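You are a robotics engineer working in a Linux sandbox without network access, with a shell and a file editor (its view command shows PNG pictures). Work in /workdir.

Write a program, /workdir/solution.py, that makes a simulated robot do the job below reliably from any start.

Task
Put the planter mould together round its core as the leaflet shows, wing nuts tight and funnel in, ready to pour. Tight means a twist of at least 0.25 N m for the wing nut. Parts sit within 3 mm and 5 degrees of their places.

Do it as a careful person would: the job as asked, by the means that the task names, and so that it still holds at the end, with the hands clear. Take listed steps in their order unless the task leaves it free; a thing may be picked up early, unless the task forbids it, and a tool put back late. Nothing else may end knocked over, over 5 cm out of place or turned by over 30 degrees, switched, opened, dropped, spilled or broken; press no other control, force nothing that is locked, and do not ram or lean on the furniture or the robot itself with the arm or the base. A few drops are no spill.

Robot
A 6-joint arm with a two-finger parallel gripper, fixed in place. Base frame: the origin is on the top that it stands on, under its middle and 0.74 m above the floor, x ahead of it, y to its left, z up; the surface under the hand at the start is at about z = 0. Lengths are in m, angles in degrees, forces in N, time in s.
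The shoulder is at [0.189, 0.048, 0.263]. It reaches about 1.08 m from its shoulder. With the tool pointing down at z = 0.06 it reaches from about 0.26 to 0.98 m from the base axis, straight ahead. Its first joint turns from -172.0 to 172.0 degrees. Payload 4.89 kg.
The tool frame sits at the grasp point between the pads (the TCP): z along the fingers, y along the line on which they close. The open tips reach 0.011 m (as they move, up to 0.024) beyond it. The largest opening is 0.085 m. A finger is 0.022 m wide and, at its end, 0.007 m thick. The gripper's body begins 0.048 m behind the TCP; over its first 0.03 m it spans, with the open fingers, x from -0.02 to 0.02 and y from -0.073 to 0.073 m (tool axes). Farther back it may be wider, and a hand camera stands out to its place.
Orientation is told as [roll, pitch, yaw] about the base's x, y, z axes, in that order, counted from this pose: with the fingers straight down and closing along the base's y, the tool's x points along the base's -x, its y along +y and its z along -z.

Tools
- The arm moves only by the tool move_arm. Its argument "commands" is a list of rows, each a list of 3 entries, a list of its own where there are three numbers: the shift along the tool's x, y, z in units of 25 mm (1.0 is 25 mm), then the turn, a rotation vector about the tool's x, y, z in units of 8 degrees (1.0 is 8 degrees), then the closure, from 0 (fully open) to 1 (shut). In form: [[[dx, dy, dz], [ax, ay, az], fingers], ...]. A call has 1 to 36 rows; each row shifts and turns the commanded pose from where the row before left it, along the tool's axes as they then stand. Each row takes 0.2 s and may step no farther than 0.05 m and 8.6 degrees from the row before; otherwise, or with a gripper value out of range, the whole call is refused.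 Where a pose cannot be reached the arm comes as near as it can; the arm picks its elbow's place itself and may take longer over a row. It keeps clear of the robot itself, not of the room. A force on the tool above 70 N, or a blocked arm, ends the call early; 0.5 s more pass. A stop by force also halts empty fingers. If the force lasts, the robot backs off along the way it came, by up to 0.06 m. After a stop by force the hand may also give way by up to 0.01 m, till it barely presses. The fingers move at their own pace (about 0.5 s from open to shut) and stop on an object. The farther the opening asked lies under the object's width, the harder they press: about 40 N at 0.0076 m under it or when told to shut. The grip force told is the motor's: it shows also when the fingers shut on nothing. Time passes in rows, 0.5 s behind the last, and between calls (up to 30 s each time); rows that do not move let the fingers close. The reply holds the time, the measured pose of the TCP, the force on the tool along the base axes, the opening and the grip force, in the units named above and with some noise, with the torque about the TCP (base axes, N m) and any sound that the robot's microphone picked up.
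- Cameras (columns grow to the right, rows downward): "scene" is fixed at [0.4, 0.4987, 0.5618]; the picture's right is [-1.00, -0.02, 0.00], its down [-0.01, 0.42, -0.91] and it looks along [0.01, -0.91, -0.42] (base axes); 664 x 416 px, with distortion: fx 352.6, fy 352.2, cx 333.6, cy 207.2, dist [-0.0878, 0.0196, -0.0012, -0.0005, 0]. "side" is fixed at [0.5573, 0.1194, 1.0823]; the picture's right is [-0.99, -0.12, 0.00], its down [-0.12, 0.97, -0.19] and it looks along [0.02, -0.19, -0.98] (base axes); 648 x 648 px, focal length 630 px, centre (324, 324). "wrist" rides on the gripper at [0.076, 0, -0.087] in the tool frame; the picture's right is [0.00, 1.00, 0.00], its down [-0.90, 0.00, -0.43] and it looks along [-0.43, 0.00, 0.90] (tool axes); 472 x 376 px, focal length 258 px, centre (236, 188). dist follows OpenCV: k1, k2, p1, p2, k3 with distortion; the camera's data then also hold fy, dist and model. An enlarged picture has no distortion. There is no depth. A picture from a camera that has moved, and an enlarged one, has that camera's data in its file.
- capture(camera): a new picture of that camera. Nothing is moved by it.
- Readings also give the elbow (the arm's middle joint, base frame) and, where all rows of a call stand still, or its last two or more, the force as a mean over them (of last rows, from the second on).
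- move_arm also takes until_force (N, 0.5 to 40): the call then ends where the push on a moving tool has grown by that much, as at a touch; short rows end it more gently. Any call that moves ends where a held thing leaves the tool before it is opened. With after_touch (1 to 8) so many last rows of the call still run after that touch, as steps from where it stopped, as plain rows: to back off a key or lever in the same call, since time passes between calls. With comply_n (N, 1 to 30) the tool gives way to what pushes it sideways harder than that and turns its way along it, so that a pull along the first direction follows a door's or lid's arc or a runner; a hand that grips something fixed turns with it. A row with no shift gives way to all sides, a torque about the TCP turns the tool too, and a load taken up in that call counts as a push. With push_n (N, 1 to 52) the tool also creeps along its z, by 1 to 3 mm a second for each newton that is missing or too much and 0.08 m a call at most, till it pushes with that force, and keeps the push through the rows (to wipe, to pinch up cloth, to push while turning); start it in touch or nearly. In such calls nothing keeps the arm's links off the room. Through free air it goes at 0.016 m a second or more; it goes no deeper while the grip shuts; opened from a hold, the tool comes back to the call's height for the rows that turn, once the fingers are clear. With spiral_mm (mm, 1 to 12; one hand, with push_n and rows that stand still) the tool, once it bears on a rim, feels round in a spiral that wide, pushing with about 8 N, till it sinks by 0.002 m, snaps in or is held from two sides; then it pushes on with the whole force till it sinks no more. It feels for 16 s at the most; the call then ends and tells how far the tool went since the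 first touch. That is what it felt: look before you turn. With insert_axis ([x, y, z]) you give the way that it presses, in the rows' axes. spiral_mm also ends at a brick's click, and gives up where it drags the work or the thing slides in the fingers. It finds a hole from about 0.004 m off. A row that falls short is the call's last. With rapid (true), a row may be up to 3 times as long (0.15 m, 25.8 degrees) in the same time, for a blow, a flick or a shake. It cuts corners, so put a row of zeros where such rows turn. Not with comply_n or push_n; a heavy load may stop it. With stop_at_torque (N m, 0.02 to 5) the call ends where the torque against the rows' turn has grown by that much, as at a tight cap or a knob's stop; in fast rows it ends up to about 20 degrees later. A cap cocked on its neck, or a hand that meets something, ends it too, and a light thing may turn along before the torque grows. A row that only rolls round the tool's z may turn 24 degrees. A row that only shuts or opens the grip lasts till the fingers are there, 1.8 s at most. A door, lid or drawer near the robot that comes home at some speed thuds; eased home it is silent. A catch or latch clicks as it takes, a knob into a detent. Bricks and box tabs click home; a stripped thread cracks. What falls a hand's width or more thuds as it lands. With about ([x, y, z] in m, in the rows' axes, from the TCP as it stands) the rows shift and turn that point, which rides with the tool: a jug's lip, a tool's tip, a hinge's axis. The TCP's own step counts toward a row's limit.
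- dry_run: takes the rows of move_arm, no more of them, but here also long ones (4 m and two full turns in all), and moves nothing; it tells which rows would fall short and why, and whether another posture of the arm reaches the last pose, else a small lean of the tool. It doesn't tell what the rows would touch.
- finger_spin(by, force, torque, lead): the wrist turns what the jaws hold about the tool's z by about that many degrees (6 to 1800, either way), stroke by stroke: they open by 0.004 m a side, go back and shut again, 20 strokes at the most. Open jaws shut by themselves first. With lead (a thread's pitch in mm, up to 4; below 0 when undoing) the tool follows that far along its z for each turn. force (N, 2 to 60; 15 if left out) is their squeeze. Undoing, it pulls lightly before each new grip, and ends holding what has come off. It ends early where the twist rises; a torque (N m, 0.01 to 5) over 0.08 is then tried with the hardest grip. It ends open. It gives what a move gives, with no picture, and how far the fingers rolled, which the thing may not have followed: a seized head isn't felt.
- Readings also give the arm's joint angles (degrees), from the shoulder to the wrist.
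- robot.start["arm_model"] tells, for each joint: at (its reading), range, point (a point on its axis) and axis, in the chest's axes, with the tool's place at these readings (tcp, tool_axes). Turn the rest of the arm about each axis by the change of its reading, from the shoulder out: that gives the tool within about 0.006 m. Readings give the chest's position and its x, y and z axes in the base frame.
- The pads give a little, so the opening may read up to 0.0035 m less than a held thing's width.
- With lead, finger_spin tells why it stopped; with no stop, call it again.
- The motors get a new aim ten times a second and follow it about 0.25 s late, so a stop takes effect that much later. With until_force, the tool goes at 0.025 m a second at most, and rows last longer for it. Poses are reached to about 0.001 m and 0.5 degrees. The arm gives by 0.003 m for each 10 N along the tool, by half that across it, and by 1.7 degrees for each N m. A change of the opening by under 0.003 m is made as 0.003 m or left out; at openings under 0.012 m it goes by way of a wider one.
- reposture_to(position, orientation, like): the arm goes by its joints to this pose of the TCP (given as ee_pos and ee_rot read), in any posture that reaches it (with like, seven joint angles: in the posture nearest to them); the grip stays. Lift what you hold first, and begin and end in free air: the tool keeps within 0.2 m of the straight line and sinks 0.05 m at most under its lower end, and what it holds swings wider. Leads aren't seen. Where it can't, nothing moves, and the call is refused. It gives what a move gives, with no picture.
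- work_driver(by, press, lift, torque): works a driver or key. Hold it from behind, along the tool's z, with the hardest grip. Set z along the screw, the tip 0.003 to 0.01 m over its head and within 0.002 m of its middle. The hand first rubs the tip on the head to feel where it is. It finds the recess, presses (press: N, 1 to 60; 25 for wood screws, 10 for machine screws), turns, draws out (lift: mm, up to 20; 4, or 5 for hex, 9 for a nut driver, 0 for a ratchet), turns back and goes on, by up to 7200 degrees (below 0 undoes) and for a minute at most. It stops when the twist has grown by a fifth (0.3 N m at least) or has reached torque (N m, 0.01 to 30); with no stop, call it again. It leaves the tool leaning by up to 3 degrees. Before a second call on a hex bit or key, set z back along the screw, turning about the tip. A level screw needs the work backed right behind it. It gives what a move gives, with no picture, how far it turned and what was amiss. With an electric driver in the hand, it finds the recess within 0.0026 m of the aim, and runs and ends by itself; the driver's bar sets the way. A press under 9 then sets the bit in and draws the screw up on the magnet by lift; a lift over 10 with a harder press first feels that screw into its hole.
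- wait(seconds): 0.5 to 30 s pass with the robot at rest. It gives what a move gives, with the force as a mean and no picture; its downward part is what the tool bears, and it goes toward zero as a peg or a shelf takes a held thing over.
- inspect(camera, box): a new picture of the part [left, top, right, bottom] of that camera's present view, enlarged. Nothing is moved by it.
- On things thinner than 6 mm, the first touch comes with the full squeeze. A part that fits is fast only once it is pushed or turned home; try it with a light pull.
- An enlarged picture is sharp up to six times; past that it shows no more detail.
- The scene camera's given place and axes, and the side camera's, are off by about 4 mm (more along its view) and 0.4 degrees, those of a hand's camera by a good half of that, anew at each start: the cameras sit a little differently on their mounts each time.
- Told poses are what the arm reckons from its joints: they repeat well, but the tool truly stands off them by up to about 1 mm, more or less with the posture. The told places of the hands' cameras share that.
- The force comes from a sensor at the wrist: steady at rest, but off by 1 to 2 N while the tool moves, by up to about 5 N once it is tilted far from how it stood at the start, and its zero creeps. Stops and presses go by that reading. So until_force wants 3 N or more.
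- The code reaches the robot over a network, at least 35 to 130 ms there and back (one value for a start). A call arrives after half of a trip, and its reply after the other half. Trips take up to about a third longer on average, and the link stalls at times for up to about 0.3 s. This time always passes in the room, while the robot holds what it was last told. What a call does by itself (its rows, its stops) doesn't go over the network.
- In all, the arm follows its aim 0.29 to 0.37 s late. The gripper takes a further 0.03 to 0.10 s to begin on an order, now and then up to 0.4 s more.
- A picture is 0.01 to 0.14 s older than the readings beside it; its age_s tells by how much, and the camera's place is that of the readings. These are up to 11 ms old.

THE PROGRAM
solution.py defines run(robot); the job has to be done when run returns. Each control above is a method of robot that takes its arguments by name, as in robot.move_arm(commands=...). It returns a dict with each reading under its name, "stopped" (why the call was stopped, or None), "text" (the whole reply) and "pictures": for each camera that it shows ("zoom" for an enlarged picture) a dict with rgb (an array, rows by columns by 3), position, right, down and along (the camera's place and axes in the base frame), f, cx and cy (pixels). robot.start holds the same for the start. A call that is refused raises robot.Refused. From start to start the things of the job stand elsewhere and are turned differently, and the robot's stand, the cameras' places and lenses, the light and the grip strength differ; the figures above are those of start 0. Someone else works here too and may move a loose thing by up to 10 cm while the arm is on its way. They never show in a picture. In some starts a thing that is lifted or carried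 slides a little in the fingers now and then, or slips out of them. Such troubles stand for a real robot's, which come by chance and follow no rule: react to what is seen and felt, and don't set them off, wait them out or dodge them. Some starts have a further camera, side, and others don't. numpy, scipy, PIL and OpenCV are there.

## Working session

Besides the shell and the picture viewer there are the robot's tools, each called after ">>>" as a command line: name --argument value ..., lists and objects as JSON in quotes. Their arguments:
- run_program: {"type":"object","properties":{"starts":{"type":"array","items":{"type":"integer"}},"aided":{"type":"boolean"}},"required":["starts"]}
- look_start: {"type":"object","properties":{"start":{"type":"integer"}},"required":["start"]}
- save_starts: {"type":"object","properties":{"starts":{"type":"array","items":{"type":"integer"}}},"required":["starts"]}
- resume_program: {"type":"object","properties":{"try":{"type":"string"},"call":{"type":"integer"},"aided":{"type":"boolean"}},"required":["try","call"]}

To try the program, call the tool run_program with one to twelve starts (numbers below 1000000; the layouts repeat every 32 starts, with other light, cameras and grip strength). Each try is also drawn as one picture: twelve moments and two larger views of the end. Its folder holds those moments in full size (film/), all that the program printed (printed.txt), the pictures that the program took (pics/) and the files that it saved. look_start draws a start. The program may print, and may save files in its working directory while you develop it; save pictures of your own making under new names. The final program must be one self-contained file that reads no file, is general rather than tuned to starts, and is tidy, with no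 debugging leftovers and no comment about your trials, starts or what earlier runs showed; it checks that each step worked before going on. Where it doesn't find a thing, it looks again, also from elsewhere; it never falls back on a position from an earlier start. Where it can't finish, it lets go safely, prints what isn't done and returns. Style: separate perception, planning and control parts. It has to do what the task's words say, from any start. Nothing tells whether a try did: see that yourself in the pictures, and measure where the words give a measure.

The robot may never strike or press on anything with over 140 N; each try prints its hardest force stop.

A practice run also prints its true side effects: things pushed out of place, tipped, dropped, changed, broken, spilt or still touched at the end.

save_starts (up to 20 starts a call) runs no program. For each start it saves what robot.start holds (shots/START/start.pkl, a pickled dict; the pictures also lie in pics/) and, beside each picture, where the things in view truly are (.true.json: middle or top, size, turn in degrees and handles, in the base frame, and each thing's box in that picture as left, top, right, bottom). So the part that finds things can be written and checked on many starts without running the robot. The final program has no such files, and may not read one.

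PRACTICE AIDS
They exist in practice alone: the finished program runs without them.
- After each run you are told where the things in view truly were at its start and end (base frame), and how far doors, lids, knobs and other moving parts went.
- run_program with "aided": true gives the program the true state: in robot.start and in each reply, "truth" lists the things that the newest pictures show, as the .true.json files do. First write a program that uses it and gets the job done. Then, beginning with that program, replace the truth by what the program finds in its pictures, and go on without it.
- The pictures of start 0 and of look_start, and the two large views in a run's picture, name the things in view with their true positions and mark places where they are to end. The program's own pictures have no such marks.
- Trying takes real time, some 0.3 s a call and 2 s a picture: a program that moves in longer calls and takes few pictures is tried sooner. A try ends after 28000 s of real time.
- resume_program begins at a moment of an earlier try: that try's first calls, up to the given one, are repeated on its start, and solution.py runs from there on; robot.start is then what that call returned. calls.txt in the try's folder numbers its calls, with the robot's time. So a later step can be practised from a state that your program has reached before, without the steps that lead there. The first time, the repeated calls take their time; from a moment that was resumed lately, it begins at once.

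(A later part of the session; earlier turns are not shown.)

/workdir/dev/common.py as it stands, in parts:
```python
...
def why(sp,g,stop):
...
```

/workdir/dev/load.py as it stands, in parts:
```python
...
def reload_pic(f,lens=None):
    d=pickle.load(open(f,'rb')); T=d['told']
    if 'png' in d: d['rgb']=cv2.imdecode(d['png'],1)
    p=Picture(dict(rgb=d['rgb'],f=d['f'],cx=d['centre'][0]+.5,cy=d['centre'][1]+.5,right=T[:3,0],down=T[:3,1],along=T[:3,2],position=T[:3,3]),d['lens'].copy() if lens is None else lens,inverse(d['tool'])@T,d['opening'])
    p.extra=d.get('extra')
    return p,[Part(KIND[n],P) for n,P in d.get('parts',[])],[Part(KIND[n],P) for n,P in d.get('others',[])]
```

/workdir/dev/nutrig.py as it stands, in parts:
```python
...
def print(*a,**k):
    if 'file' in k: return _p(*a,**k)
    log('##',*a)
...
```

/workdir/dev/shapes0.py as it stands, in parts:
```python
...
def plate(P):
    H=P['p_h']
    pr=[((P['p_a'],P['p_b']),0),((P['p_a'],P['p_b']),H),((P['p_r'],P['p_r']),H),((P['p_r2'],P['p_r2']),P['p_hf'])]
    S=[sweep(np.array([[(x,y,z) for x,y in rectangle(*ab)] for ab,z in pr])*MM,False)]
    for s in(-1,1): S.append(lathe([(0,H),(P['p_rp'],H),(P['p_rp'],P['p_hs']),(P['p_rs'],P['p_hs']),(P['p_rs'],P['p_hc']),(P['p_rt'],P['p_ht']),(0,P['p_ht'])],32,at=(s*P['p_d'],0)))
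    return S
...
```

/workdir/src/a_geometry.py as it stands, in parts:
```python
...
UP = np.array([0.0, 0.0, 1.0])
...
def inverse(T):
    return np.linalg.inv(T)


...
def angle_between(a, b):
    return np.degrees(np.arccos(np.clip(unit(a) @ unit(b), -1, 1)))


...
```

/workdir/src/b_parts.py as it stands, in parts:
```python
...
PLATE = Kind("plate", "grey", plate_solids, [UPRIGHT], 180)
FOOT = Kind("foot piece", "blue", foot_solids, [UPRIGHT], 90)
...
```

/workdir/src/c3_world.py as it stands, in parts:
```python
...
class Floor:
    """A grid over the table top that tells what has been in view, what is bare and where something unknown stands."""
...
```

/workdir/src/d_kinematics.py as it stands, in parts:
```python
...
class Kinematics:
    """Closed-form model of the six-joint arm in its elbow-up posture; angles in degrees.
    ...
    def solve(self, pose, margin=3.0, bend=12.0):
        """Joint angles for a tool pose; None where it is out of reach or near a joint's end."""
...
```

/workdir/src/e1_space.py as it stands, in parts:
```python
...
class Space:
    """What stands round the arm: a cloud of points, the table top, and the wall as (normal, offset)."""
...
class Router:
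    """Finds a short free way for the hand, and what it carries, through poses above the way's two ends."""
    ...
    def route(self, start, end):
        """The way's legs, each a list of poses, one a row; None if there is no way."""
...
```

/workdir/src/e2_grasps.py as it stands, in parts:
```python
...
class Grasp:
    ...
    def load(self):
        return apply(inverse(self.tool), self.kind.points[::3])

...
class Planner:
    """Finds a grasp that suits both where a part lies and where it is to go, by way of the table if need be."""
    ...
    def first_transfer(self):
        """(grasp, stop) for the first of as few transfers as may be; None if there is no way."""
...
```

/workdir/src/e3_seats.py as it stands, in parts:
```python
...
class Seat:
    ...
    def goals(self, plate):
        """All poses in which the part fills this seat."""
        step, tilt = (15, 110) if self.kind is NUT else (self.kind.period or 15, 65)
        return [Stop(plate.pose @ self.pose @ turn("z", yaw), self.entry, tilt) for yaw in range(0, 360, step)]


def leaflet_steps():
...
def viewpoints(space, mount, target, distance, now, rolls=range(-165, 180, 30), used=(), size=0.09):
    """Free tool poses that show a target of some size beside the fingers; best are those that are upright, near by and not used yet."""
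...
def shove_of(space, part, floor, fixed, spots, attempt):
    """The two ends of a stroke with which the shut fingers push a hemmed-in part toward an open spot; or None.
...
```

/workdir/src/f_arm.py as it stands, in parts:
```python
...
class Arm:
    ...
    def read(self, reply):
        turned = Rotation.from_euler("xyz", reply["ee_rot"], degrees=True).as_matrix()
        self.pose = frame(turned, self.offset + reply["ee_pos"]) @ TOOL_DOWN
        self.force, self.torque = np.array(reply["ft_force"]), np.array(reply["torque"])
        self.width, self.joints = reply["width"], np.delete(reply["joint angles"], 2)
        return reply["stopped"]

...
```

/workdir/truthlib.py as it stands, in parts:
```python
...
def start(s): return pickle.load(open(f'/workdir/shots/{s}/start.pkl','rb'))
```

View /workdir/runs/036_start1114/film.png

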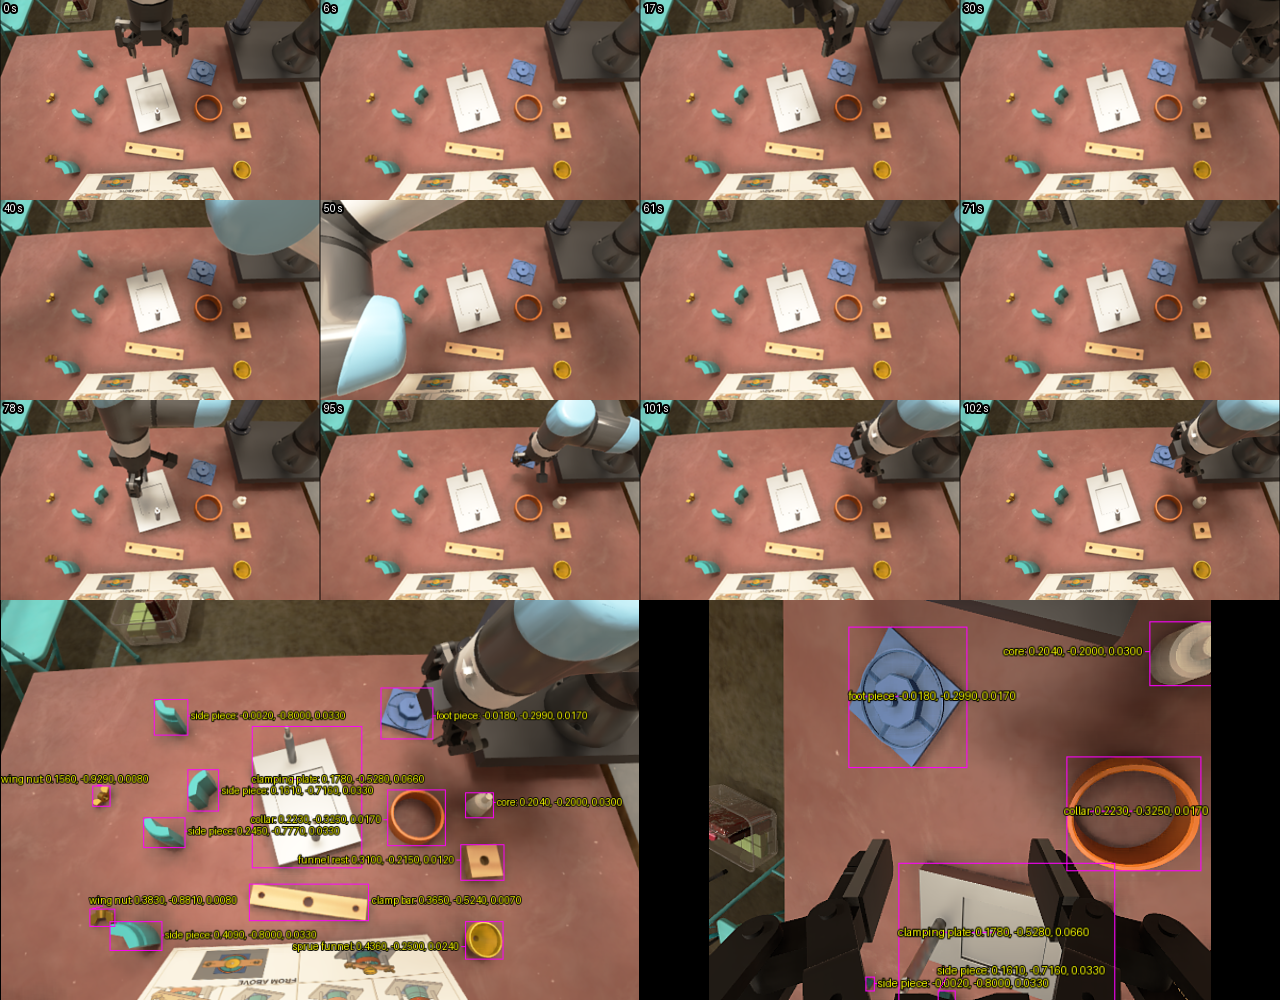

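```bash
cd /workdir && cat src/d_kinematics.py src/e2_grasps.py; sed -n 1,36p src/e3_seats.py; sed -n 56,125p src/e3_seats.py
```

```text
# ======================================================================================
# Planning: the arm's kinematics
# ======================================================================================

TOOL_DOWN = frame(np.diag([-1.0, 1.0, -1.0]))


class Kinematics:
    """Closed-form model of the six-joint arm in its elbow-up posture; angles in degrees.

    Barred are the postures that the arm has declined to take.
    """

    FOLDED, BERTH = 160.5, 5.0

    def __init__(self, start):
        model, used = start["arm_model"], [0, 1, 3, 4, 5, 6]
        point, axis = np.array(model["point"])[used], np.array(model["axis"])[used]
        self.limits = np.array(model["range"])[used]
        self.base = point[0] + start["chest position"]
        flat = point - np.outer(point @ axis[1], axis[1])
        self.upper, self.fore = np.linalg.norm(flat[2] - flat[1]), np.linalg.norm(flat[3] - flat[2])
        self.aside = (point[5] - point[0]) @ axis[1]
        self.link = (point[4] - point[5]) @ axis[4]
        self.tool = (model["tcp"] - point[4]) @ axis[5]
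        self.barred = []

    @staticmethod
    def _plane(azimuth):
        c, s = np.cos(azimuth), np.sin(azimuth)
        return np.array([c, s, 0.0]), np.array([-s, c, 0.0])

    @staticmethod
    def swing(shoulder):
        """How far the first joint may turn either way before the arm meets the pole behind it."""
        return (np.interp(shoulder, [21, 27, 33, 38, 43, 50, 55], [-106, -108.5, -112, -114.5, -118, -127, -148]),
                np.interp(shoulder, [-30, -14, -12, -3, 4], [60, 74, 81, 105, 121]))

    def bar(self, joints, pose):
        """Bars the posture just ahead of the given one on the way to a pose."""
        ahead = self.solve(pose, margin=-5, bend=0)
        if ahead is not None:
            self.barred.append(joints[:5] + self.BERTH * unit((ahead - joints)[:5]))

    def chain(self, q):
        """The tool pose, and the arm's links as capsules: (starts, ends, radii)."""
        q1, q2, q3, q4, q5, q6 = np.radians(q)
        ahead, left = self._plane(q1)
        elbow = self.base + self.upper * (ahead * np.sin(q2) + UP * np.cos(q2))
        wrist = elbow + self.fore * (ahead * np.sin(q2 + q3) + UP * np.cos(q2 + q3))
        pitch = q2 + q3 - q4
        out, down = ahead * np.cos(pitch) - UP * np.sin(pitch), -ahead * np.sin(pitch) - UP * np.cos(pitch)
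        knuckle = wrist + self.aside * left
        centre = knuckle + self.link * out
        z = down * np.sin(q5) + left * np.cos(q5)
        x = -out * np.cos(q6) - cross(z, out) * np.sin(q6)
        pose = frame(np.stack([x, cross(z, x), z], axis=1), centre + self.tool * z)
        links = [(self.base - 0.15 * UP, self.base, 0.07),
                 (self.base, self.base + 0.15 * left, 0.07),
                 (self.base + 0.138 * left, elbow + 0.138 * left, 0.06),
                 (elbow + 0.15 * left, elbow, 0.065),
                 (elbow, wrist, 0.05),
                 (wrist - 0.02 * left, knuckle, 0.046),
                 (knuckle - 0.025 * out, centre, 0.046),
                 (centre - 0.025 * z, centre + 0.13 * z, 0.044)]
        return pose, tuple(np.array(column) for column in zip(*links))

    def solve(self, pose, margin=3.0, bend=12.0):
        """Joint angles for a tool pose; None where it is out of reach or near a joint's end."""
        x, z = pose[:3, 0], pose[:3, 2]
        centre = pose[:3, 3] - self.tool * z - self.base
        radius = np.hypot(centre[0], centre[1])
        if radius < 1.15 * self.aside:
            return None
        q1 = np.arctan2(centre[1], centre[0]) - np.arcsin(self.aside / radius)
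        ahead, left = self._plane(q1)
        if abs(z @ left) > np.cos(np.radians(16 + margin)):
            return None
        pitch = np.arctan2(-z @ ahead, -z[2])
        out = ahead * np.cos(pitch) - UP * np.sin(pitch)
        far, high = centre @ ahead - self.link * np.cos(pitch), centre[2] + self.link * np.sin(pitch)
        cosine = (far ** 2 + high ** 2 - self.upper ** 2 - self.fore ** 2) / (2 * self.upper * self.fore)
        if not np.cos(np.radians(self.FOLDED - bend / 4)) < cosine < np.cos(np.radians(bend)):
            return None
        q3 = np.arccos(cosine)
        q2 = np.arctan2(far, high) - np.arctan2(self.fore * np.sin(q3), self.upper + self.fore * cosine)
        q = np.degrees([q1, q2, q3, q2 + q3 - pitch, np.arccos(z @ left), np.arctan2(-x @ cross(z, out), -x @ out)])
        inside = np.all(q > self.limits[:, 0] + margin) and np.all(q < self.limits[:, 1] - margin)
        return q if inside else None


# ======================================================================================
# Planning: grasps, and the transfers that bring a part to its place
# ======================================================================================

class Pinch:
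    """Where the pads may take a part (mm): the middle, the line of closing, the width there, how far the
    tips go past the middle, the play when open, the most slant against the part's axis, a cost, and how far
    below the middle the part has a ledge."""

    def __init__(self, middle, across, width, depth, play, slant=180, cost=0, ledge=np.inf):
        self.middle, self.across = np.array(middle, float) * MM, np.array(across, float)
        self.width, self.depth, self.opening = width * MM, depth * MM, min((width + play) * MM, FULL_OPENING)
        self.slant, self.cost, self.ledge = slant, cost, ledge * MM


def directions(count, first=0.0, full=180.0):
    return [turn("z", first + k * full / count)[:3, 0] for k in range(count)]


PINCHES = {
    FOOT: [Pinch((0, 0, 18), way, 50.3, 6, 14, ledge=7) for way in directions(4, 22.5)]
    + [Pinch(62 * way + 4 * UP, UP, 9, 5.5, 18, cost=60) for way in directions(4, 45, full=360)],
    CORE: [Pinch((0, 0, 51), way, 12, 8, 20) for way in directions(12)]
    + [Pinch((0, 0, 26), way, 35, 9, 20, cost=25) for way in directions(12)] + [Pinch((0, 0, 30), UP, 60, 4, 14, cost=60)],
    SIDE: [Pinch((-0.5, 0, 60.5), (1, 0, 0), 19, 5, 12, slant=2),
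           Pinch((-0.5, 0, 57), (1, 0, 0), 20, 8, 20, slant=40, cost=25, ledge=9),
           Pinch((-0.5, 0, 38), (0, 1, 0), 64.8, 8, 18, cost=30),
           Pinch((-0.5, 0, 16), (0, 1, 0), 64.8, 8, 18, cost=60),
           Pinch((-0.5, 0, 22), (0, 1, 0), 64.8, 4.5, 18, cost=90),
           Pinch((0, 0, 33), (0, 0, 1), 66, 7, 14, cost=60)]
    + [Pinch((-2.7, 15 * side, 57), (0.924, 0.383 * side, 0), 16.6, 8, 22, slant=55, cost=25, ledge=9) for side in (1, -1)],
    COLLAR: [Pinch(44.6 * way + 28 * UP, way, 6.9, 6.5, 16, slant=55) for way in directions(24, full=360)],
    BAR: [Pinch((x, 0, 8), (0, 1, 0), 33.7, 5.5, 20, cost=abs(x) / 2) for x in (0, 25, -25, 50, -50)]
    + [Pinch((x, y, 7), UP, 13.9, 5, 14, cost=60) for x in (-25, 25) for y in (-10, 10)],
    NUT: [Pinch((0, 0, 14.5), turn("y", angle)[:3, 0], 42, 8, 14, cost=4 * abs(angle)) for angle in (0, -12, 12)]
    + [Pinch((0, 0, 7), (0, 1, 0), 17.8, 4.5, 14, slant=30, cost=40)],
    FUNNEL: [Pinch((0, 0, 41), way, 52, 8, 18) for way in directions(12)]
    + [Pinch((0, 0, 5), way, 14.6, 4, 16, cost=40) for way in directions(6)],
}


class Grasp:
    """A pinch and the tool's pose in the part's frame."""

    def __init__(self, kind, pinch, tool):
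        self.kind, self.pinch, self.tool = kind, pinch, tool
        self.slant = np.degrees(np.arccos(np.clip(-tool[2, 2], -1, 1)))

    @property
    def load(self):
        return apply(inverse(self.tool), self.kind.points[::3])

    @cached_property
    def fits(self):
        """Whether the hand, open and shut, keeps clear of the part that it takes."""
        points = apply(inverse(self.tool), self.kind.points)
        wide, shut = (distances_to_hand(points, w) for w in (self.pinch.opening, self.pinch.width))
        return wide.min() > 2.5 * MM and shut[2:].min() > 4 * MM


def grasps_of(part):
    """The ways to take a part as it lies: from above or tilted about the line of closing, which is level or, for
    a stray part, may slope with it. Close to the ground or a ledge, a tilted hand takes it with its pads' lower corners.
    """
    kind, pose, local, ground, grasps = part.kind, part.pose, inverse(part.pose), max(0, part.points[:, 2].min()), []
    for pinch, sloping in itertools.product(PINCHES[kind], range(1 + part.stray)):
        across, middle = pose[:3, :3] @ pinch.across, apply(pose, pinch.middle)
        slope = 90 - angle_between(across, UP)
        if not (3 < abs(slope) < 72 if sloping else abs(slope) < 18.6):
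            continue
        above = frame(pos=middle) @ turn("z", heading(across) - 90) @ turn("x", slope * sloping) @ TOOL_DOWN
        height = min(middle[2] - ground, pinch.ledge if pose[2, 2] > 0.8 else np.inf) - 1.6 * MM
        for tilt in range(-60, 61, 2 if kind is NUT else 5):
            c, s = np.cos(np.radians(tilt)), abs(np.sin(np.radians(tilt))) + 1e-9
            depth = min(pinch.depth, max((height - PAD_HALF * s) / c, 0.9 * height / (s + c)))
            inside = min(PAD_HALF, (height - depth * c + 1e-9) / s)
            tool = above @ turn("y", tilt) @ shift(np.sign(tilt) * (PAD_HALF - inside), 0, depth - finger_reach(pinch.width))
            if min(depth, inside) > 3.3 * MM:
                grasps += [Grasp(kind, pinch, local @ tool @ turn("z", roll)) for roll in (0, 180)]
    return [grasp for grasp in grasps if grasp.slant <= grasp.pinch.slant]


def backed_off(tool, distance):
    return tool @ shift(z=-distance)


class Stop:
    """A pose for a part to be taken from or put in: how far above it the part is clear of everything,
    how far the tool may be tilted there, the ways to take the part from there, and where it settles once let go."""

    def __init__(self, pose, entry=0.0, tilt=65, cost=0.0, grasps=None, settled=None):
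        self.pose, self.entry, self.tilt, self.cost, self.grasps = pose, entry, tilt, cost, grasps
        self.settled = settled or self


class Planner:
    """Finds a grasp that suits both where a part lies and where it is to go, by way of the table if need be."""

    APPROACH, HOVER, EFFORT = 0.055, 0.008, 6000
    STEADY_RESTS = {CORE: [0, 1], SIDE: [0, 1, 2, 3], NUT: [0, 1], FUNNEL: [1, 3]}
    LEANS = {FOOT: [turn(axis, angle) for axis in "xy" for angle in (-35, 35)], BAR: [turn("x", -50), turn("x", 50)]}

    def __init__(self, space, part, goals, spots, shunned=(), unfit=()):
        """Shunned are tool poses that have failed to take the part; unfit are pinches that have failed to seat it."""
        self.space, self.goals, self.shunned, self.unfit = space, goals, list(shunned), unfit
        self.start = Stop(part.pose, entry=0.017, tilt=76 if part.stray else 65, grasps=grasps_of(part))
        self.stages, self.ratings, self.onward, self.effort = [], {}, {}, 0
        for rest in self.STEADY_RESTS.get(part.kind, [0]):
            grasps = grasps_of(Part(part.kind, part.kind.rests[rest]))
            self.stages += [Stop(part.kind.lying(rest, x, y, yaw), cost=8 * rank + 10 * rest, grasps=grasps)
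                            for rank, (x, y) in enumerate(spots) for yaw in range(0, 360, 30)]
        self.stages += [Stop(part.kind.grounded(flat.pose @ lean), cost=flat.cost + 60, grasps=[], settled=flat)
                        for lean in self.LEANS.get(part.kind, []) * part.stray for flat in self.stages]

    def first_transfer(self):
        """(grasp, stop) for the first of as few transfers as may be; None if there is no way."""
        for count in (1, 2, 3):
            for _ in range(4):
                found = self._transfer(self.start, count, choices=10)
                if found is None:
                    break
                grasp, stop = found
                lifted, hovering = (shift(z=s.entry + self.HOVER) @ s.pose @ grasp.tool for s in (self.start, stop))
                if Router(self.space, grasp.pinch.width, grasp.load).route(lifted, hovering):
                    return found
                self.shunned.append(self.start.pose @ grasp.tool)
        return None

    def _leads_on(self, stage, count):
        if (stage, count) not in self.onward:
            self.onward[stage, count] = count == 0 or self._transfer(stage, count, choices=1) is not None
        return self.onward[stage, count]

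    def _transfer(self, start, count, choices):
        """The best of the first few pairs of grasp and stop from which the goal is reached in count transfers."""
        grasps, stops = start.grasps, self.goals if count == 1 else self.stages
        if not grasps or not stops:
            return None
        tools = np.array([grasp.tool for grasp in grasps])
        picks, places = start.pose @ tools, np.array([stop.pose for stop in stops])[:, None] @ tools
        costs = self._awkwardness(picks, start.tilt) + self._awkwardness(places, np.array([[stop.tilt] for stop in stops]))
        costs += [grasp.pinch.cost for grasp in grasps] + np.array([[stop.cost] for stop in stops])
        costs += np.random.default_rng(0).random(costs.shape)
        for tool in self.shunned:
            costs += [60 * (gap(pick, tool)[1] < 20) for pick in picks]
        found = [(np.inf, None)]
        for j, i in zip(*np.unravel_index(np.argsort(costs, axis=None), costs.shape)):
            if costs[j, i] >= min(cost for cost, _ in found) or len(found) > choices:
                break
            if self.onward.get((stops[j].settled, count - 1), True) and self.ratings.get((grasps[i], stops[j]), True):
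                taking = self._rating(grasps[i], start)
                putting = taking and self._rating(grasps[i], stops[j])
                if putting and self._leads_on(stops[j].settled, count - 1):
                    swing = 0.04 * abs(taking[1][5] - putting[1][5])
                    found.append((costs[j, i] + taking[0] + putting[0] + swing, (grasps[i], stops[j])))
        return min(found, key=lambda entry: entry[0])[1]

    @staticmethod
    def _awkwardness(tools, most_tilt):
        """The cost of tool poses for being tilted, the more so with the camera on the lower side."""
        share = np.degrees(np.arccos(np.clip(-tools[..., 2, 2], -1, 1))) / most_tilt
        return np.where(share > 1, np.inf, 65 * share * (1 + share) + 40 * np.maximum(-tools[..., 2, 0], 0) ** 2)

    def _rating(self, grasp, stop):
        if (grasp, stop) not in self.ratings:
            self.ratings[grasp, stop] = self._rate(grasp, stop)
        return self.ratings[grasp, stop]

    def _rate(self, grasp, stop):
        """A penalty for being cramped or stretched, and the joint angles; None if the hand cannot get there."""
        tool, opening = stop.pose @ grasp.tool, grasp.pinch.opening
        heights = apply(tool, box_corners(*hand_boxes(opening)))[..., 2]
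        if heights[:2].min() < 1.0 * MM or heights[2:].min() < 4 * MM or (stop.grasps is None and grasp.pinch in self.unfit):
            return None
        poses = [tool, shift(z=stop.entry + self.HOVER) @ tool, backed_off(tool, 0.02), backed_off(tool, self.APPROACH)]
        solutions = list(itertools.takewhile(lambda joints: joints is not None,
                                             (self.space.kinematics.solve(pose, margin=6.0) for pose in poses)))
        if len(solutions) < len(poses) or self.effort > self.EFFORT:
            return None
        self.effort += 1
        least = 1.0
        for joints, width in [(solutions[0], grasp.pinch.width)] + [(joints, opening) for joints in solutions]:
            fingers, rest = self.space.room(joints, width)
            if fingers < 0.9 * MM or rest < 4 * MM:
                return None
            least = min(least, rest)
        stretch = max(0.0, 30 - min(joints[2] for joints in solutions))
        return (1500 * max(0.0, 0.02 - least) + stretch, solutions[0]) if grasp.fits else None


# ======================================================================================
# Planning: the leaflet's steps, places to look from and places to set a part down
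# ======================================================================================

class Seat:
    """A part's place in the plate's frame (mm), and the height above which the part is clear of the mould."""

    def __init__(self, kind, x, height, entry, yaw=0):
        self.kind, self.entry = kind, (entry - height) * MM
        self.pose = turn("z", yaw) @ shift(x * MM, 0, height * MM)

    def goals(self, plate):
        """All poses in which the part fills this seat."""
        step, tilt = (15, 110) if self.kind is NUT else (self.kind.period or 15, 65)
        return [Stop(plate.pose @ self.pose @ turn("z", yaw), self.entry, tilt) for yaw in range(0, 360, step)]


def leaflet_steps():
    return [Seat(FOOT, 0, 17, 20),
            Seat(CORE, 0, 39, 50),
            *(Seat(SIDE, SIDE_RADIUS, 25, 99, yaw) for yaw in (45, 135, 225, 315)),
            Seat(COLLAR, 0, 73, 99),
            Seat(BAR, 0, 107.2, 133),
            *(Seat(NUT, x, 128.2, 133) for x in (-80, 80)),
            Seat(FUNNEL, 0, 107.6, 121)]


def outlook(base, azimuth):
    """A high pose from which the camera sees a wide sector of the table."""
    return shift(*base[:2]) @ turn("z", azimuth) @ shift(0.38, 0, 0.54) @ turn("y", 4) @ TOOL_DOWN


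def viewpoints(space, mount, target, distance, now, rolls=range(-165, 180, 30), used=(), size=0.09):
    """Free tool poses that show a target of some size beside the fingers; best are those that are upright, near by and not used yet."""

def shove_of(space, part, floor, fixed, spots, attempt):
    """The two ends of a stroke with which the shut fingers push a hemmed-in part toward an open spot; or None.

    The part may brush loose things if it has to, but not run into the fixed ones, given as clouds of points.
    From one attempt to the next the stroke passes through its middle or, to turn it, aside of that.
    It runs higher where the fingers find no room low down.
    """
    points, table, middle_of_table, strokes = part.points, floor.inside(0.02), floor.inside(0.05), []
    clouds = space.cloud, np.vstack([PLINTH_POINTS, PLINTH_EDGES, *fixed])
    anything, immovable = (cKDTree(cloud[cloud[:, 2] > points[:, 2].min() + 0.011]) for cloud in clouds)
    footprints = cKDTree(anything.data[:, :2])

    def runs_into(things, step):
        before, after = (np.sum(things.query(moved_to, distance_upper_bound=3 * MM)[0] < 1) for moved_to in (points, points + step))
        return after > 2 * before

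    def off_part(pose):
        return distances_to_hand(apply(inverse(pose), points), 0).min()

    def is_free(pose):
        return all(space.admits(shift(z=lift) @ pose, 0, 2.5 * MM) for lift in (0, 0.025, 0.05))

    @lru_cache(maxsize=None)
    def starts(height, aside, way):
        track = shift(*part.centre[:2], height) @ turn("z", way) @ shift(y=aside)
        x, y, z = apply(inverse(track), points).T
        behind = track @ shift(np.min(x, initial=0, where=(np.abs(y) < 0.015) & (z > -6 * MM)) - 0.017)
        poses = [behind @ turn("z", yaw) @ turn("y", lean) @ TOOL_DOWN @ shift(z=-finger_reach(0))
                 for lean in (0, 20, -20, 35, -35) for yaw in range(0, 360, 30)]
        return [pose for pose in poses if off_part(pose) > 2 * MM and is_free(pose)]

    heights = part.centre[2] + 2 * MM, points[:, 2].max() - 3 * MM, points[:, 2].max() + 2 * MM
    asides = part.kind.radius * np.roll((0, 0.45, -0.45), -attempt)
    for way in directions(24, full=360):
        brushing = 0.0
        for length in itertools.takewhile(lambda length: not runs_into(immovable, length * way), 0.01 * np.arange(1, 8)):
            goal, brushing = part.centre + length * way, brushing + 0.015 * runs_into(anything, length * way)
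            astray = min((np.linalg.norm(goal[:2] - spot) for spot in spots), default=0)
            merit = min(footprints.query(goal[:2])[0], 0.12) + 0.5 * length - 0.4 * astray - brushing
            if floor.at(table, goal[None]):
                merit += 0.15 * floor.at(middle_of_table, goal[None])[0]
                strokes += [(merit - 0.05 * i - 0.02 * j, height, aside, heading(way), length)
                            for i, height in enumerate(heights) for j, aside in enumerate(asides)]
    for _, height, aside, way, length in sorted(strokes, reverse=True):
        for start in starts(height, aside, way):
            poses = straight(start, shift(*(length + 0.009) * turn("z", way)[:3, 0]) @ start, 0.012)
            if any(off_part(shift(z=1.5 * MM) @ pose) == 0 for pose in poses) and all(map(is_free, poses)):
                return start, poses[-1]
    return None


def free_spots(floor, space, part, used):
    """A few places on the table to set a part down: far from everything, and open to the hand from many sides."""
    free = floor.inside(0.06) & ~widened(~floor.bare & ~floor.near(part.centre, part.kind.radius + 0.015), 0.02 / floor.CELL)
    spots, base, (normal, offset) = floor.cells[::8, ::8][free[::8, ::8]], space.kinematics.base, space.wall
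    spots = spots[np.abs(np.linalg.norm((spots - base)[:, :2], axis=1) - 0.55) < 0.2]
    room = np.minimum(cKDTree(space.cloud[:, :2]).query(spots[:, :2])[0], offset - spots @ normal)
    rated, chosen = [], []
    for spot, free_round in zip(spots, room):
        above = shift(*spot[:2], 0.07) @ turn("z", heading(spot - base))
        if free_round > max(0.055, part.kind.radius + 0.02) and space.admits(above @ TOOL_DOWN, 0.05, 0.015):
            sides = sum(space.admits(above @ turn(axis, lean) @ TOOL_DOWN, 0.05, 0.015) for axis in "xy" for lean in (-45, 45))
            rated.append((min(free_round, 0.14) + 0.02 * sides - 0.08 * np.linalg.norm(spot - part.centre), spot[:2]))
    for _, spot in sorted(rated, key=lambda entry: -entry[0]):
        if all(np.linalg.norm(spot - other) > 0.1 for other in chosen + used):
            chosen.append(spot)
    return chosen[:4]
```

```bash
cd /workdir && cat dev/load.py; cat t_shove.py; cat src/f_arm.py
```

```text
import glob as _g
for _f in sorted(_g.glob('/workdir/src/*.py')): exec(compile(open(_f).read(),_f,'exec'))
exec(open('/workdir/dev/common.py').read())
np.set_printoptions(precision=2,suppress=True,linewidth=170)
def overlay(pic,parts,others=(),hand=False):
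    im=pic.rgb.copy()
    if parts:
        P,n=visible_edges(pic,parts,others); u=pic.pixels(P); d=pic.distance_to_edge(u,n)
        for (x,y),e in zip(np.rint(u).astype(int),d): im[y:y+2,x:x+2]=(0,255,0) if e<1.6 else (255,0,255)
    if hand:
        m=pic.hand_mask.astype(np.uint8); im[(m-cv2.erode(m,np.ones((3,3))))>0]=(255,255,0)
    return im
def dpose(A,B):
    return np.r_[(B[:3,3]-A[:3,3])*1e3,np.degrees(rotation_vector(B@inverse(A)))]
KIND={k.name:k for k in KINDS+[LEAFLET]}
def reload_pic(f,lens=None):
    d=pickle.load(open(f,'rb')); T=d['told']
    if 'png' in d: d['rgb']=cv2.imdecode(d['png'],1)
    p=Picture(dict(rgb=d['rgb'],f=d['f'],cx=d['centre'][0]+.5,cy=d['centre'][1]+.5,right=T[:3,0],down=T[:3,1],along=T[:3,2],position=T[:3,3]),d['lens'].copy() if lens is None else lens,inverse(d['tool'])@T,d['opening'])
    p.extra=d.get('extra')
    return p,[Part(KIND[n],P) for n,P in d.get('parts',[])],[Part(KIND[n],P) for n,P in d.get('others',[])]
import sys; F=sys.argv[1:]; sys.argv=sys.argv[:1]
exec(open('whyplan.py').read().split("if __name__")[0])
KIND['leaflet']=LEAFLET
for f in F:
    sp,part,goals,spots=load_plan(f); part.stray=True
    n=int(f[-7:-4]); d=pickle.load(open([g for g in sorted(glob.glob(f[:-11]+'o*.pkl')) if int(g.split('/')[-1][1:4])<=n and ('wide' in g)][-1],'rb'))
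    fixed=[Part(KIND[k],p).points for k,p in d['parts'] if k in('plate','leaflet')]
    fl=Floor(); fl.outline=np.array([[-1,-1],[1,-1],[1,1],[-1,1]],float)
    t0=time.time(); pl=Planner(sp,part,goals,spots); r=pl.first_transfer(); t1=time.time()
    ST=[shove_of(sp,part,fl,fixed,spots,a) for a in (0,1)] if r is None else []
    print(f[5:],part.kind.name[:4],(part.centre*1e3).round(),'plan',r and (r[0].pinch.width,r[1].grasps is None),'%.0fs'%(t1-t0),'shove',[st and (((st[1]-st[0])[:2,3]*1e3).round(),'tilt %.0f'%angle_between(st[0][:3,2],-UP)) for st in ST],'%.0fs'%(time.time()-t1),flush=True)


# ======================================================================================
# Control: the arm and its camera
# ======================================================================================

class Mishap(Exception):
    """A step went wrong in a way that looking again and another attempt may put right."""


class Missing(Exception):
    """The job cannot go on."""


class Arm:
    """Turns tool poses into rows, and keeps the latest readings. Its aim is the pose last commanded."""

    FELL_SHORT = "the arm fell short"

    def __init__(self, robot):
        self.robot, self.offset = robot, np.zeros(3)
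        self.read(robot.start)
        self.aim, self.opening = self.pose, FULL_OPENING

    def read(self, reply):
        turned = Rotation.from_euler("xyz", reply["ee_rot"], degrees=True).as_matrix()
        self.pose = frame(turned, self.offset + reply["ee_pos"]) @ TOOL_DOWN
        self.force, self.torque = np.array(reply["ft_force"]), np.array(reply["torque"])
        self.width, self.joints = reply["width"], np.delete(reply["joint angles"], 2)
        return reply["stopped"]

    def follow(self, poses, **options):
        """Goes through the poses, one a row; returns why the arm stopped early, or None."""
        for first in range(0, len(poses), 36):
            way = [self.aim] + poses[first:first + 36]
            closure = float(np.clip(1 - self.opening / FULL_OPENING, 0, 1))
            steps = [inverse(a) @ b for a, b in zip(way, way[1:])]
            rows = [[(s[:3, 3] / 0.025).tolist(), (np.degrees(rotation_vector(s)) / 8).tolist(), closure] for s in steps]
            try:
                reply = self.robot.move_arm(commands=rows, **options)
            except self.robot.Refused as refusal:
                raise Mishap(f"a move was refused: {refusal}")
            stopped = self.read(reply)
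            if not stopped and ("out of reach" in reply["text"] or self._miss(way[-1]) > 8):
                stopped = self.FELL_SHORT
            if stopped:
                nearest = min((p for a, b in zip(way, way[1:]) for p in straight(a, b, 0.5 * MM, 0.5)), key=self._miss)
                self.aim = nearest if self._miss(nearest) < 1 else self.pose
                return stopped
            self.aim = way[-1]
        return None

    def _miss(self, pose):
        return np.linalg.norm(np.divide(gap(self.pose, pose), (2.5 * MM, 2.0)))

    def go(self, *poses, step=0.02, **options):
        """Goes straight from pose to pose."""
        return self.follow([p for a, b in zip([self.aim, *poses], poses) for p in straight(a, b, step)], **options)

    def travel(self, leg):
        """Follows one leg of a route through free air; returns why the arm stopped early, or None."""
        self._take_stock()
        stopped = self.follow(straight(self.aim, leg[0], 0.049, 8.5) + leg[1:])
        self._take_stock()
        return stopped

    def _take_stock(self):
        """Rows add up on the commanded pose, so a free arm that stands well off its aim has had another aim."""
        if max(np.divide(gap(self.pose, self.aim), (1.6 * MM, 0.75))) > 1:
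            self.aim = self.pose

    def grip(self, opening):
        self.opening = opening
        return self.follow([self.aim])

    def settle(self, pose):
        """Steers the tool closely to a pose; returns why the arm stopped early, or None."""
        stopped = None
        for _ in range(3):
            if not stopped and max(np.divide(gap(self.pose, pose), (0.5 * MM, 0.5))) > 1:
                stopped = self.go(self.steered(pose), step=0.01)
        return stopped

    def steered(self, pose):
        """The pose to aim at so that the tool, which stands a little off its aim, arrives at the given one."""
        return frame((pose @ inverse(self.pose) @ self.aim)[:3, :3], pose[:3, 3] + self.aim[:3, 3] - self.pose[:3, 3])


class Eyes:
    """Takes pictures with the hand's camera."""

    def __init__(self, robot, arm):
        self.robot, self.arm, self.lens = robot, arm, np.zeros(7)
        self.sample = robot.capture(camera="wrist")["pictures"]["wrist"]
        self.mount = inverse(arm.pose) @ Picture(self.sample, self.lens, np.eye(4), arm.width).told

    def align(self, tools, pictures):
        """Finds the camera's mount, and the offset between the arm's readings and the pictures' told places."""
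        terms = np.vstack([np.c_[np.eye(3, 2), tool[:3, :3]] for tool in tools] + [0.1 * np.eye(2, 5)])
        places = np.concatenate([picture.told[:3, 3] - tool[:3, 3] for tool, picture in zip(tools, pictures)] + [[0, 0]])
        x = np.linalg.lstsq(terms, places, rcond=None)[0]
        turns = Rotation.from_matrix([(inverse(tool) @ picture.told)[:3, :3] for tool, picture in zip(tools, pictures)])
        self.mount = frame(turns.mean().as_matrix(), x[2:])
        self.arm.offset[:2] += x[:2]
        self.arm.aim = shift(*x[:2]) @ self.arm.aim

    def wide(self):
        return self._picture(self.robot.capture(camera="wrist")["pictures"]["wrist"])

    def close(self, points, margin=0.012):
        """A picture enlarged on some points and their surroundings."""
        view = Picture(self.sample, self.lens, self.mount, self.arm.width)
        view.told = self.arm.pose @ self.mount
        return self.enlarged(np.clip(view.pixels(points), 0, view.size), margin * view.pixels_per_metre(points.mean(axis=0)))

    def enlarged(self, pixels, margin):
        whole = np.array(self.sample["rgb"].shape[1::-1])
        share = np.max((np.ptp(pixels, axis=0) + 2 * margin) / whole)
        if share > 0.85:
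            return self.wide()
        size = np.rint(whole * max(share, 0.2))
        corner = np.clip(np.rint((pixels.min(axis=0) + pixels.max(axis=0) - size) / 2), 0, whole - size)
        reply = self.robot.inspect(camera="wrist", box=[int(v) for v in (*corner, *(corner + size))])
        return self._picture(reply["pictures"]["zoom"])

    def _picture(self, data):
        picture = Picture(data, self.lens, self.mount, self.arm.width)
        self.arm.pose = picture.tool
        return picture
```

```bash
cd /workdir && cat whyplan.py | head -30; cat dev/common.py; ls runs/036_start1114/*.pkl | tail -4; grep -n "PLINTH =" -A3 src/b_parts.py
```

```text
exec(open('dev/load.py').read())
import os
from collections import Counter
def load_plan(f):
    s=int(f.split('start')[1].split('/')[0]); d=pickle.load(open(f,'rb')); K=Kinematics(start(s%32))
    sp=Space(K,[d['cloud'][len(PLINTH_POINTS)+len(PLINTH_EDGES):]],d['wall']); part=Part(KIND[d['kind']],d['pose'],stray=d.get('stray',False) or bool(os.environ.get('STRAY')))
    return sp,part,[Stop(*g) for g in d['goals']],d['spots']
if __name__=='__main__':
  for f in sys.argv[1:]:
    sp,part,goals,spots=load_plan(f); t0=time.time(); pl=Planner(sp,part,goals,spots); r=pl.first_transfer()
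    print(f,part.kind.name,(part.centre*1e3).round(),'up',part.pose[2,:3].round(2),'spots',np.round(spots,2).tolist(),'effort',pl.effort,'%.0fs'%(time.time()-t0),'shunned',len(pl.shunned),r and ('ok',r[0].pinch.width,r[0].slant,r[1].grasps is None))
    print('  pick',dict(Counter(why(sp,g,pl.start) for g in pl.start.grasps)))
    print('  goal',dict(Counter(why(sp,g,o) for g in grasps_of(Part(part.kind,part.kind.rests[0])) for o in pl.goals)))
import sys,pickle,glob,time
sys.path.insert(0,'/workdir')
from mont import mont
from truthlib import *
NAME={'clamping plate':'PLATE','foot piece':'FOOT','core':'CORE','side piece':'SIDE','collar':'COLLAR','clamp bar':'BAR','wing nut':'NUT','sprue funnel':'FUNNEL'}
def true_pose(t):
    k=globals()[NAME[t['name']]]; c=np.array(t['centre'],float)
    if k is SIDE:
        R=turn('z',t['yaw']+45); return k,frame(R[:3,:3],c-apply(R,np.array([32.6-SIDE_RADIUS,0,33])*MM))
    if k is NUT: return k,k.lying(1,c[0],c[1],t['yaw'])
    if k is FUNNEL and t['tilt']>30: return k,None
    return k,k.lying(0,c[0],c[1],t['yaw'])
def true_world(th):
    parts=[];clouds=[];wall=(np.array([1.,0,0]),5.)
    for t in th:
        c=np.array(t['centre'],float)
        if t['name'] in NAME:
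            k,p=true_pose(t)
            if p is None: p=k.lying(1,c[0],c[1],t['yaw'])
            parts.append(Part(k,p))
        elif t['name']=='leaflet':
            T=shift(c[0],c[1])@turn('z',t['yaw'])
            m=Mesh([sweep(np.array([[(x,-96.5,0),(x,57,265),(x,96,0)] for x in(-210,210)])*MM,False)])
            clouds.append(apply(T,surface_points(m,0.008))); n=T[:3,1]; wall=(n,n@apply(T,np.array([0,0.105,0])))
        elif abs(t['foot_top_z'][0])<0.01:
            s=np.array(t['size'])*500
            clouds.append(apply(shift(c[0],c[1])@turn('z',t['yaw']),surface_points(Mesh([slab(rectangle(s[0],s[1]),0,2*s[2])]),0.006)))
    return parts,clouds,wall
def true_spots(space,parts,near):
    g=np.stack(np.meshgrid(np.arange(-1,1,.02),np.arange(-1,1,.02)),-1).reshape(-1,2)
    r=np.linalg.norm(g-space.kinematics.base[:2],axis=1); g=g[(r>.38)&(r<.72)]
    hull=cv2.convexHull(np.array([p.centre[:2] for p in parts],np.float32))
    g=g[[cv2.pointPolygonTest(hull,tuple(map(float,x)),True)>-0.06 for x in g]]
    d=cKDTree(space.cloud[:,:2]).query(g)[0]; sc=np.minimum(d,0.16)-0.1*np.linalg.norm(g-near[:2],axis=1); out=[]
    for i in np.argsort(-sc):
        if d[i]>0.06 and all(np.linalg.norm(g[i]-o)>0.1 for o in out): out.append(g[i])
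    return out[:3]
def parts_of_room(sp,joints,opening,load=None):
    tool,links=sp.kinematics.chain(joints); corners=apply(tool,box_corners(*hand_boxes(opening))); n,o=sp.wall; s,e,r=(c[2:] for c in links)
    h=distances_to_hand(apply(inverse(tool),sp.cloud),opening)
    d=dict(fing=h[:2].min()+0.003,hand=h[2:].min(),htab=corners[2:,:,2].min(),hwall=o-(corners@n).max(),links=distance_to_links(sp.sparse,s,e,r+Space.ELBOW_ROOM).min(),plinth=distance_to_links(PLINTH_POINTS,s,e,r+.003),ltab=np.min(np.minimum(s[:,2],e[:,2])-r),lwall=np.min(o-np.maximum(s@n,e@n)-r),
      self=distance_to_links(corners.reshape(-1,3),*(c[:5] for c in links)).min()-.005,self2=distance_to_links(np.array([s[-1],e[-1]]),*(c[:4] for c in links)).min()-.055,
      pole=float(sp.kinematics.swing(joints[1])[0]<=joints[0]<=sp.kinematics.swing(joints[1])[1]))
    if load is not None: d['load']=sp.tree.query(apply(tool,load))[0].min()
    k=min(d,key=d.get); return k,d[k]
def why(sp,g,stop):
    tool=stop.pose@g.tool; h=apply(tool,box_corners(*hand_boxes(g.pinch.opening)))[...,2]
    if h[2:].min()<.004: return 'table'
    for i,p in enumerate([tool,shift(z=stop.entry+.008)@tool,backed_off(tool,.02),backed_off(tool,.055)]):
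        q=sp.kinematics.solve(p,6)
        if q is None: return 'ik%d'%i
        k,v=parts_of_room(sp,q,g.pinch.opening)
        if v<.004: return k+str(i)
    return 'ok' if g.fits else 'fits'
runs/036_start1114/o027_pick.pkl
runs/036_start1114/o028_observe.pkl
runs/036_start1114/o029_rec.pkl
runs/036_start1114/o030_wide.pkl
142:PLINTH = Mesh([slab([(152, 133), (-115, 133), (-115, -217), (152, -217)], 66, 103)])
143-
144-FULL_OPENING, PAD_HALF = 0.0853, 0.011
145-
```

```bash
cd /workdir && cat > t_1114.py <<'EOF'
exec(open('dev/load.py').read())
from collections import Counter
pic,parts,_=reload_pic('runs/036_start1114/o030_wide.pkl')
K=Kinematics(start(1114%32)); th=truth(1114%32) if 'truth' in globals() else None
foot=[p for p in parts if p.kind is FOOT][0]; plate=[p for p in parts if p.kind is PLATE][0]
wall=(np.array([1.,0,0]),0.627)
sp=Space(K,[p.points for p in parts],wall); mount=inverse(pic.tool)@pic.told
now=K.solve(pic.tool,0,0); print(now,K.base)
for d in (0.2,0.28,0.36,0.45):
    v=list(viewpoints(sp,mount,foot.centre,d,now,size=foot.kind.radius+.03)); print(d,len(v),[Router(sp,0.064).route(pic.tool,p) is not None for p in v[:3]])
sp=Space(K,[p.points for p in parts if p is not foot],wall)
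seat=leaflet_steps()[0]
spots=[np.array([0.05,-0.62]),np.array([0.33,-0.38])]
for stray in (False,True):
    foot.stray=stray; pl=Planner(sp,foot,seat.goals(plate),spots); r=pl.first_transfer(); print(stray,r and (r[0].pinch.width,r[0].slant,r[1].grasps is None),pl.effort)
    print(Counter(why(sp,g,pl.start) for g in pl.start.grasps))
fl=Floor(); fl.outline=np.array([[-.15,-1],[1,-1],[1,1],[-.15,1]],float)
st=shove_of(sp,foot,fl,[plate.points],spots,1); print(st and ((st[1]-st[0])[:3,3],angle_between(st[0][:3,2],-UP)))
EOF
python3 t_1114.py; cat truthlib.py | head -30
```

```text
[-87.14  -7.64 140.39 131.99 110.22 -12.46] [0.06 0.   0.26]
0.2 0 []
0.28 0 []
0.36 24 [True, True, True]
0.45 42 [True, True, True]
False (0.0503, np.float64(40.00000000000001), False) 188
Counter({'pole0': 84, 'ik0': 75, 'ok': 19, 'table': 16, 'pole1': 3, 'plinth0': 1, 'self0': 1, 'hand0': 1})
True (0.0503, np.float64(40.00000000000001), False) 188
Counter({'pole0': 84, 'ik0': 75, 'ok': 19, 'table': 16, 'pole1': 3, 'plinth0': 1, 'self0': 1, 'hand0': 1})
(array([-0.04, -0.02,  0.  ]), np.float64(34.999999999999986))
import json,glob,pickle,os
import numpy as np
def things(s):
    th={}
    for f in sorted(glob.glob(f'/workdir/shots/{s}/pics/*.true.json')):
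        for t in json.load(open(f))['things']:
            th[(t['name'],tuple(t['centre']))]=t
    return [th[k] for k in sorted(th)]
def start(s): return pickle.load(open(f'/workdir/shots/{s}/start.pkl','rb'))
```

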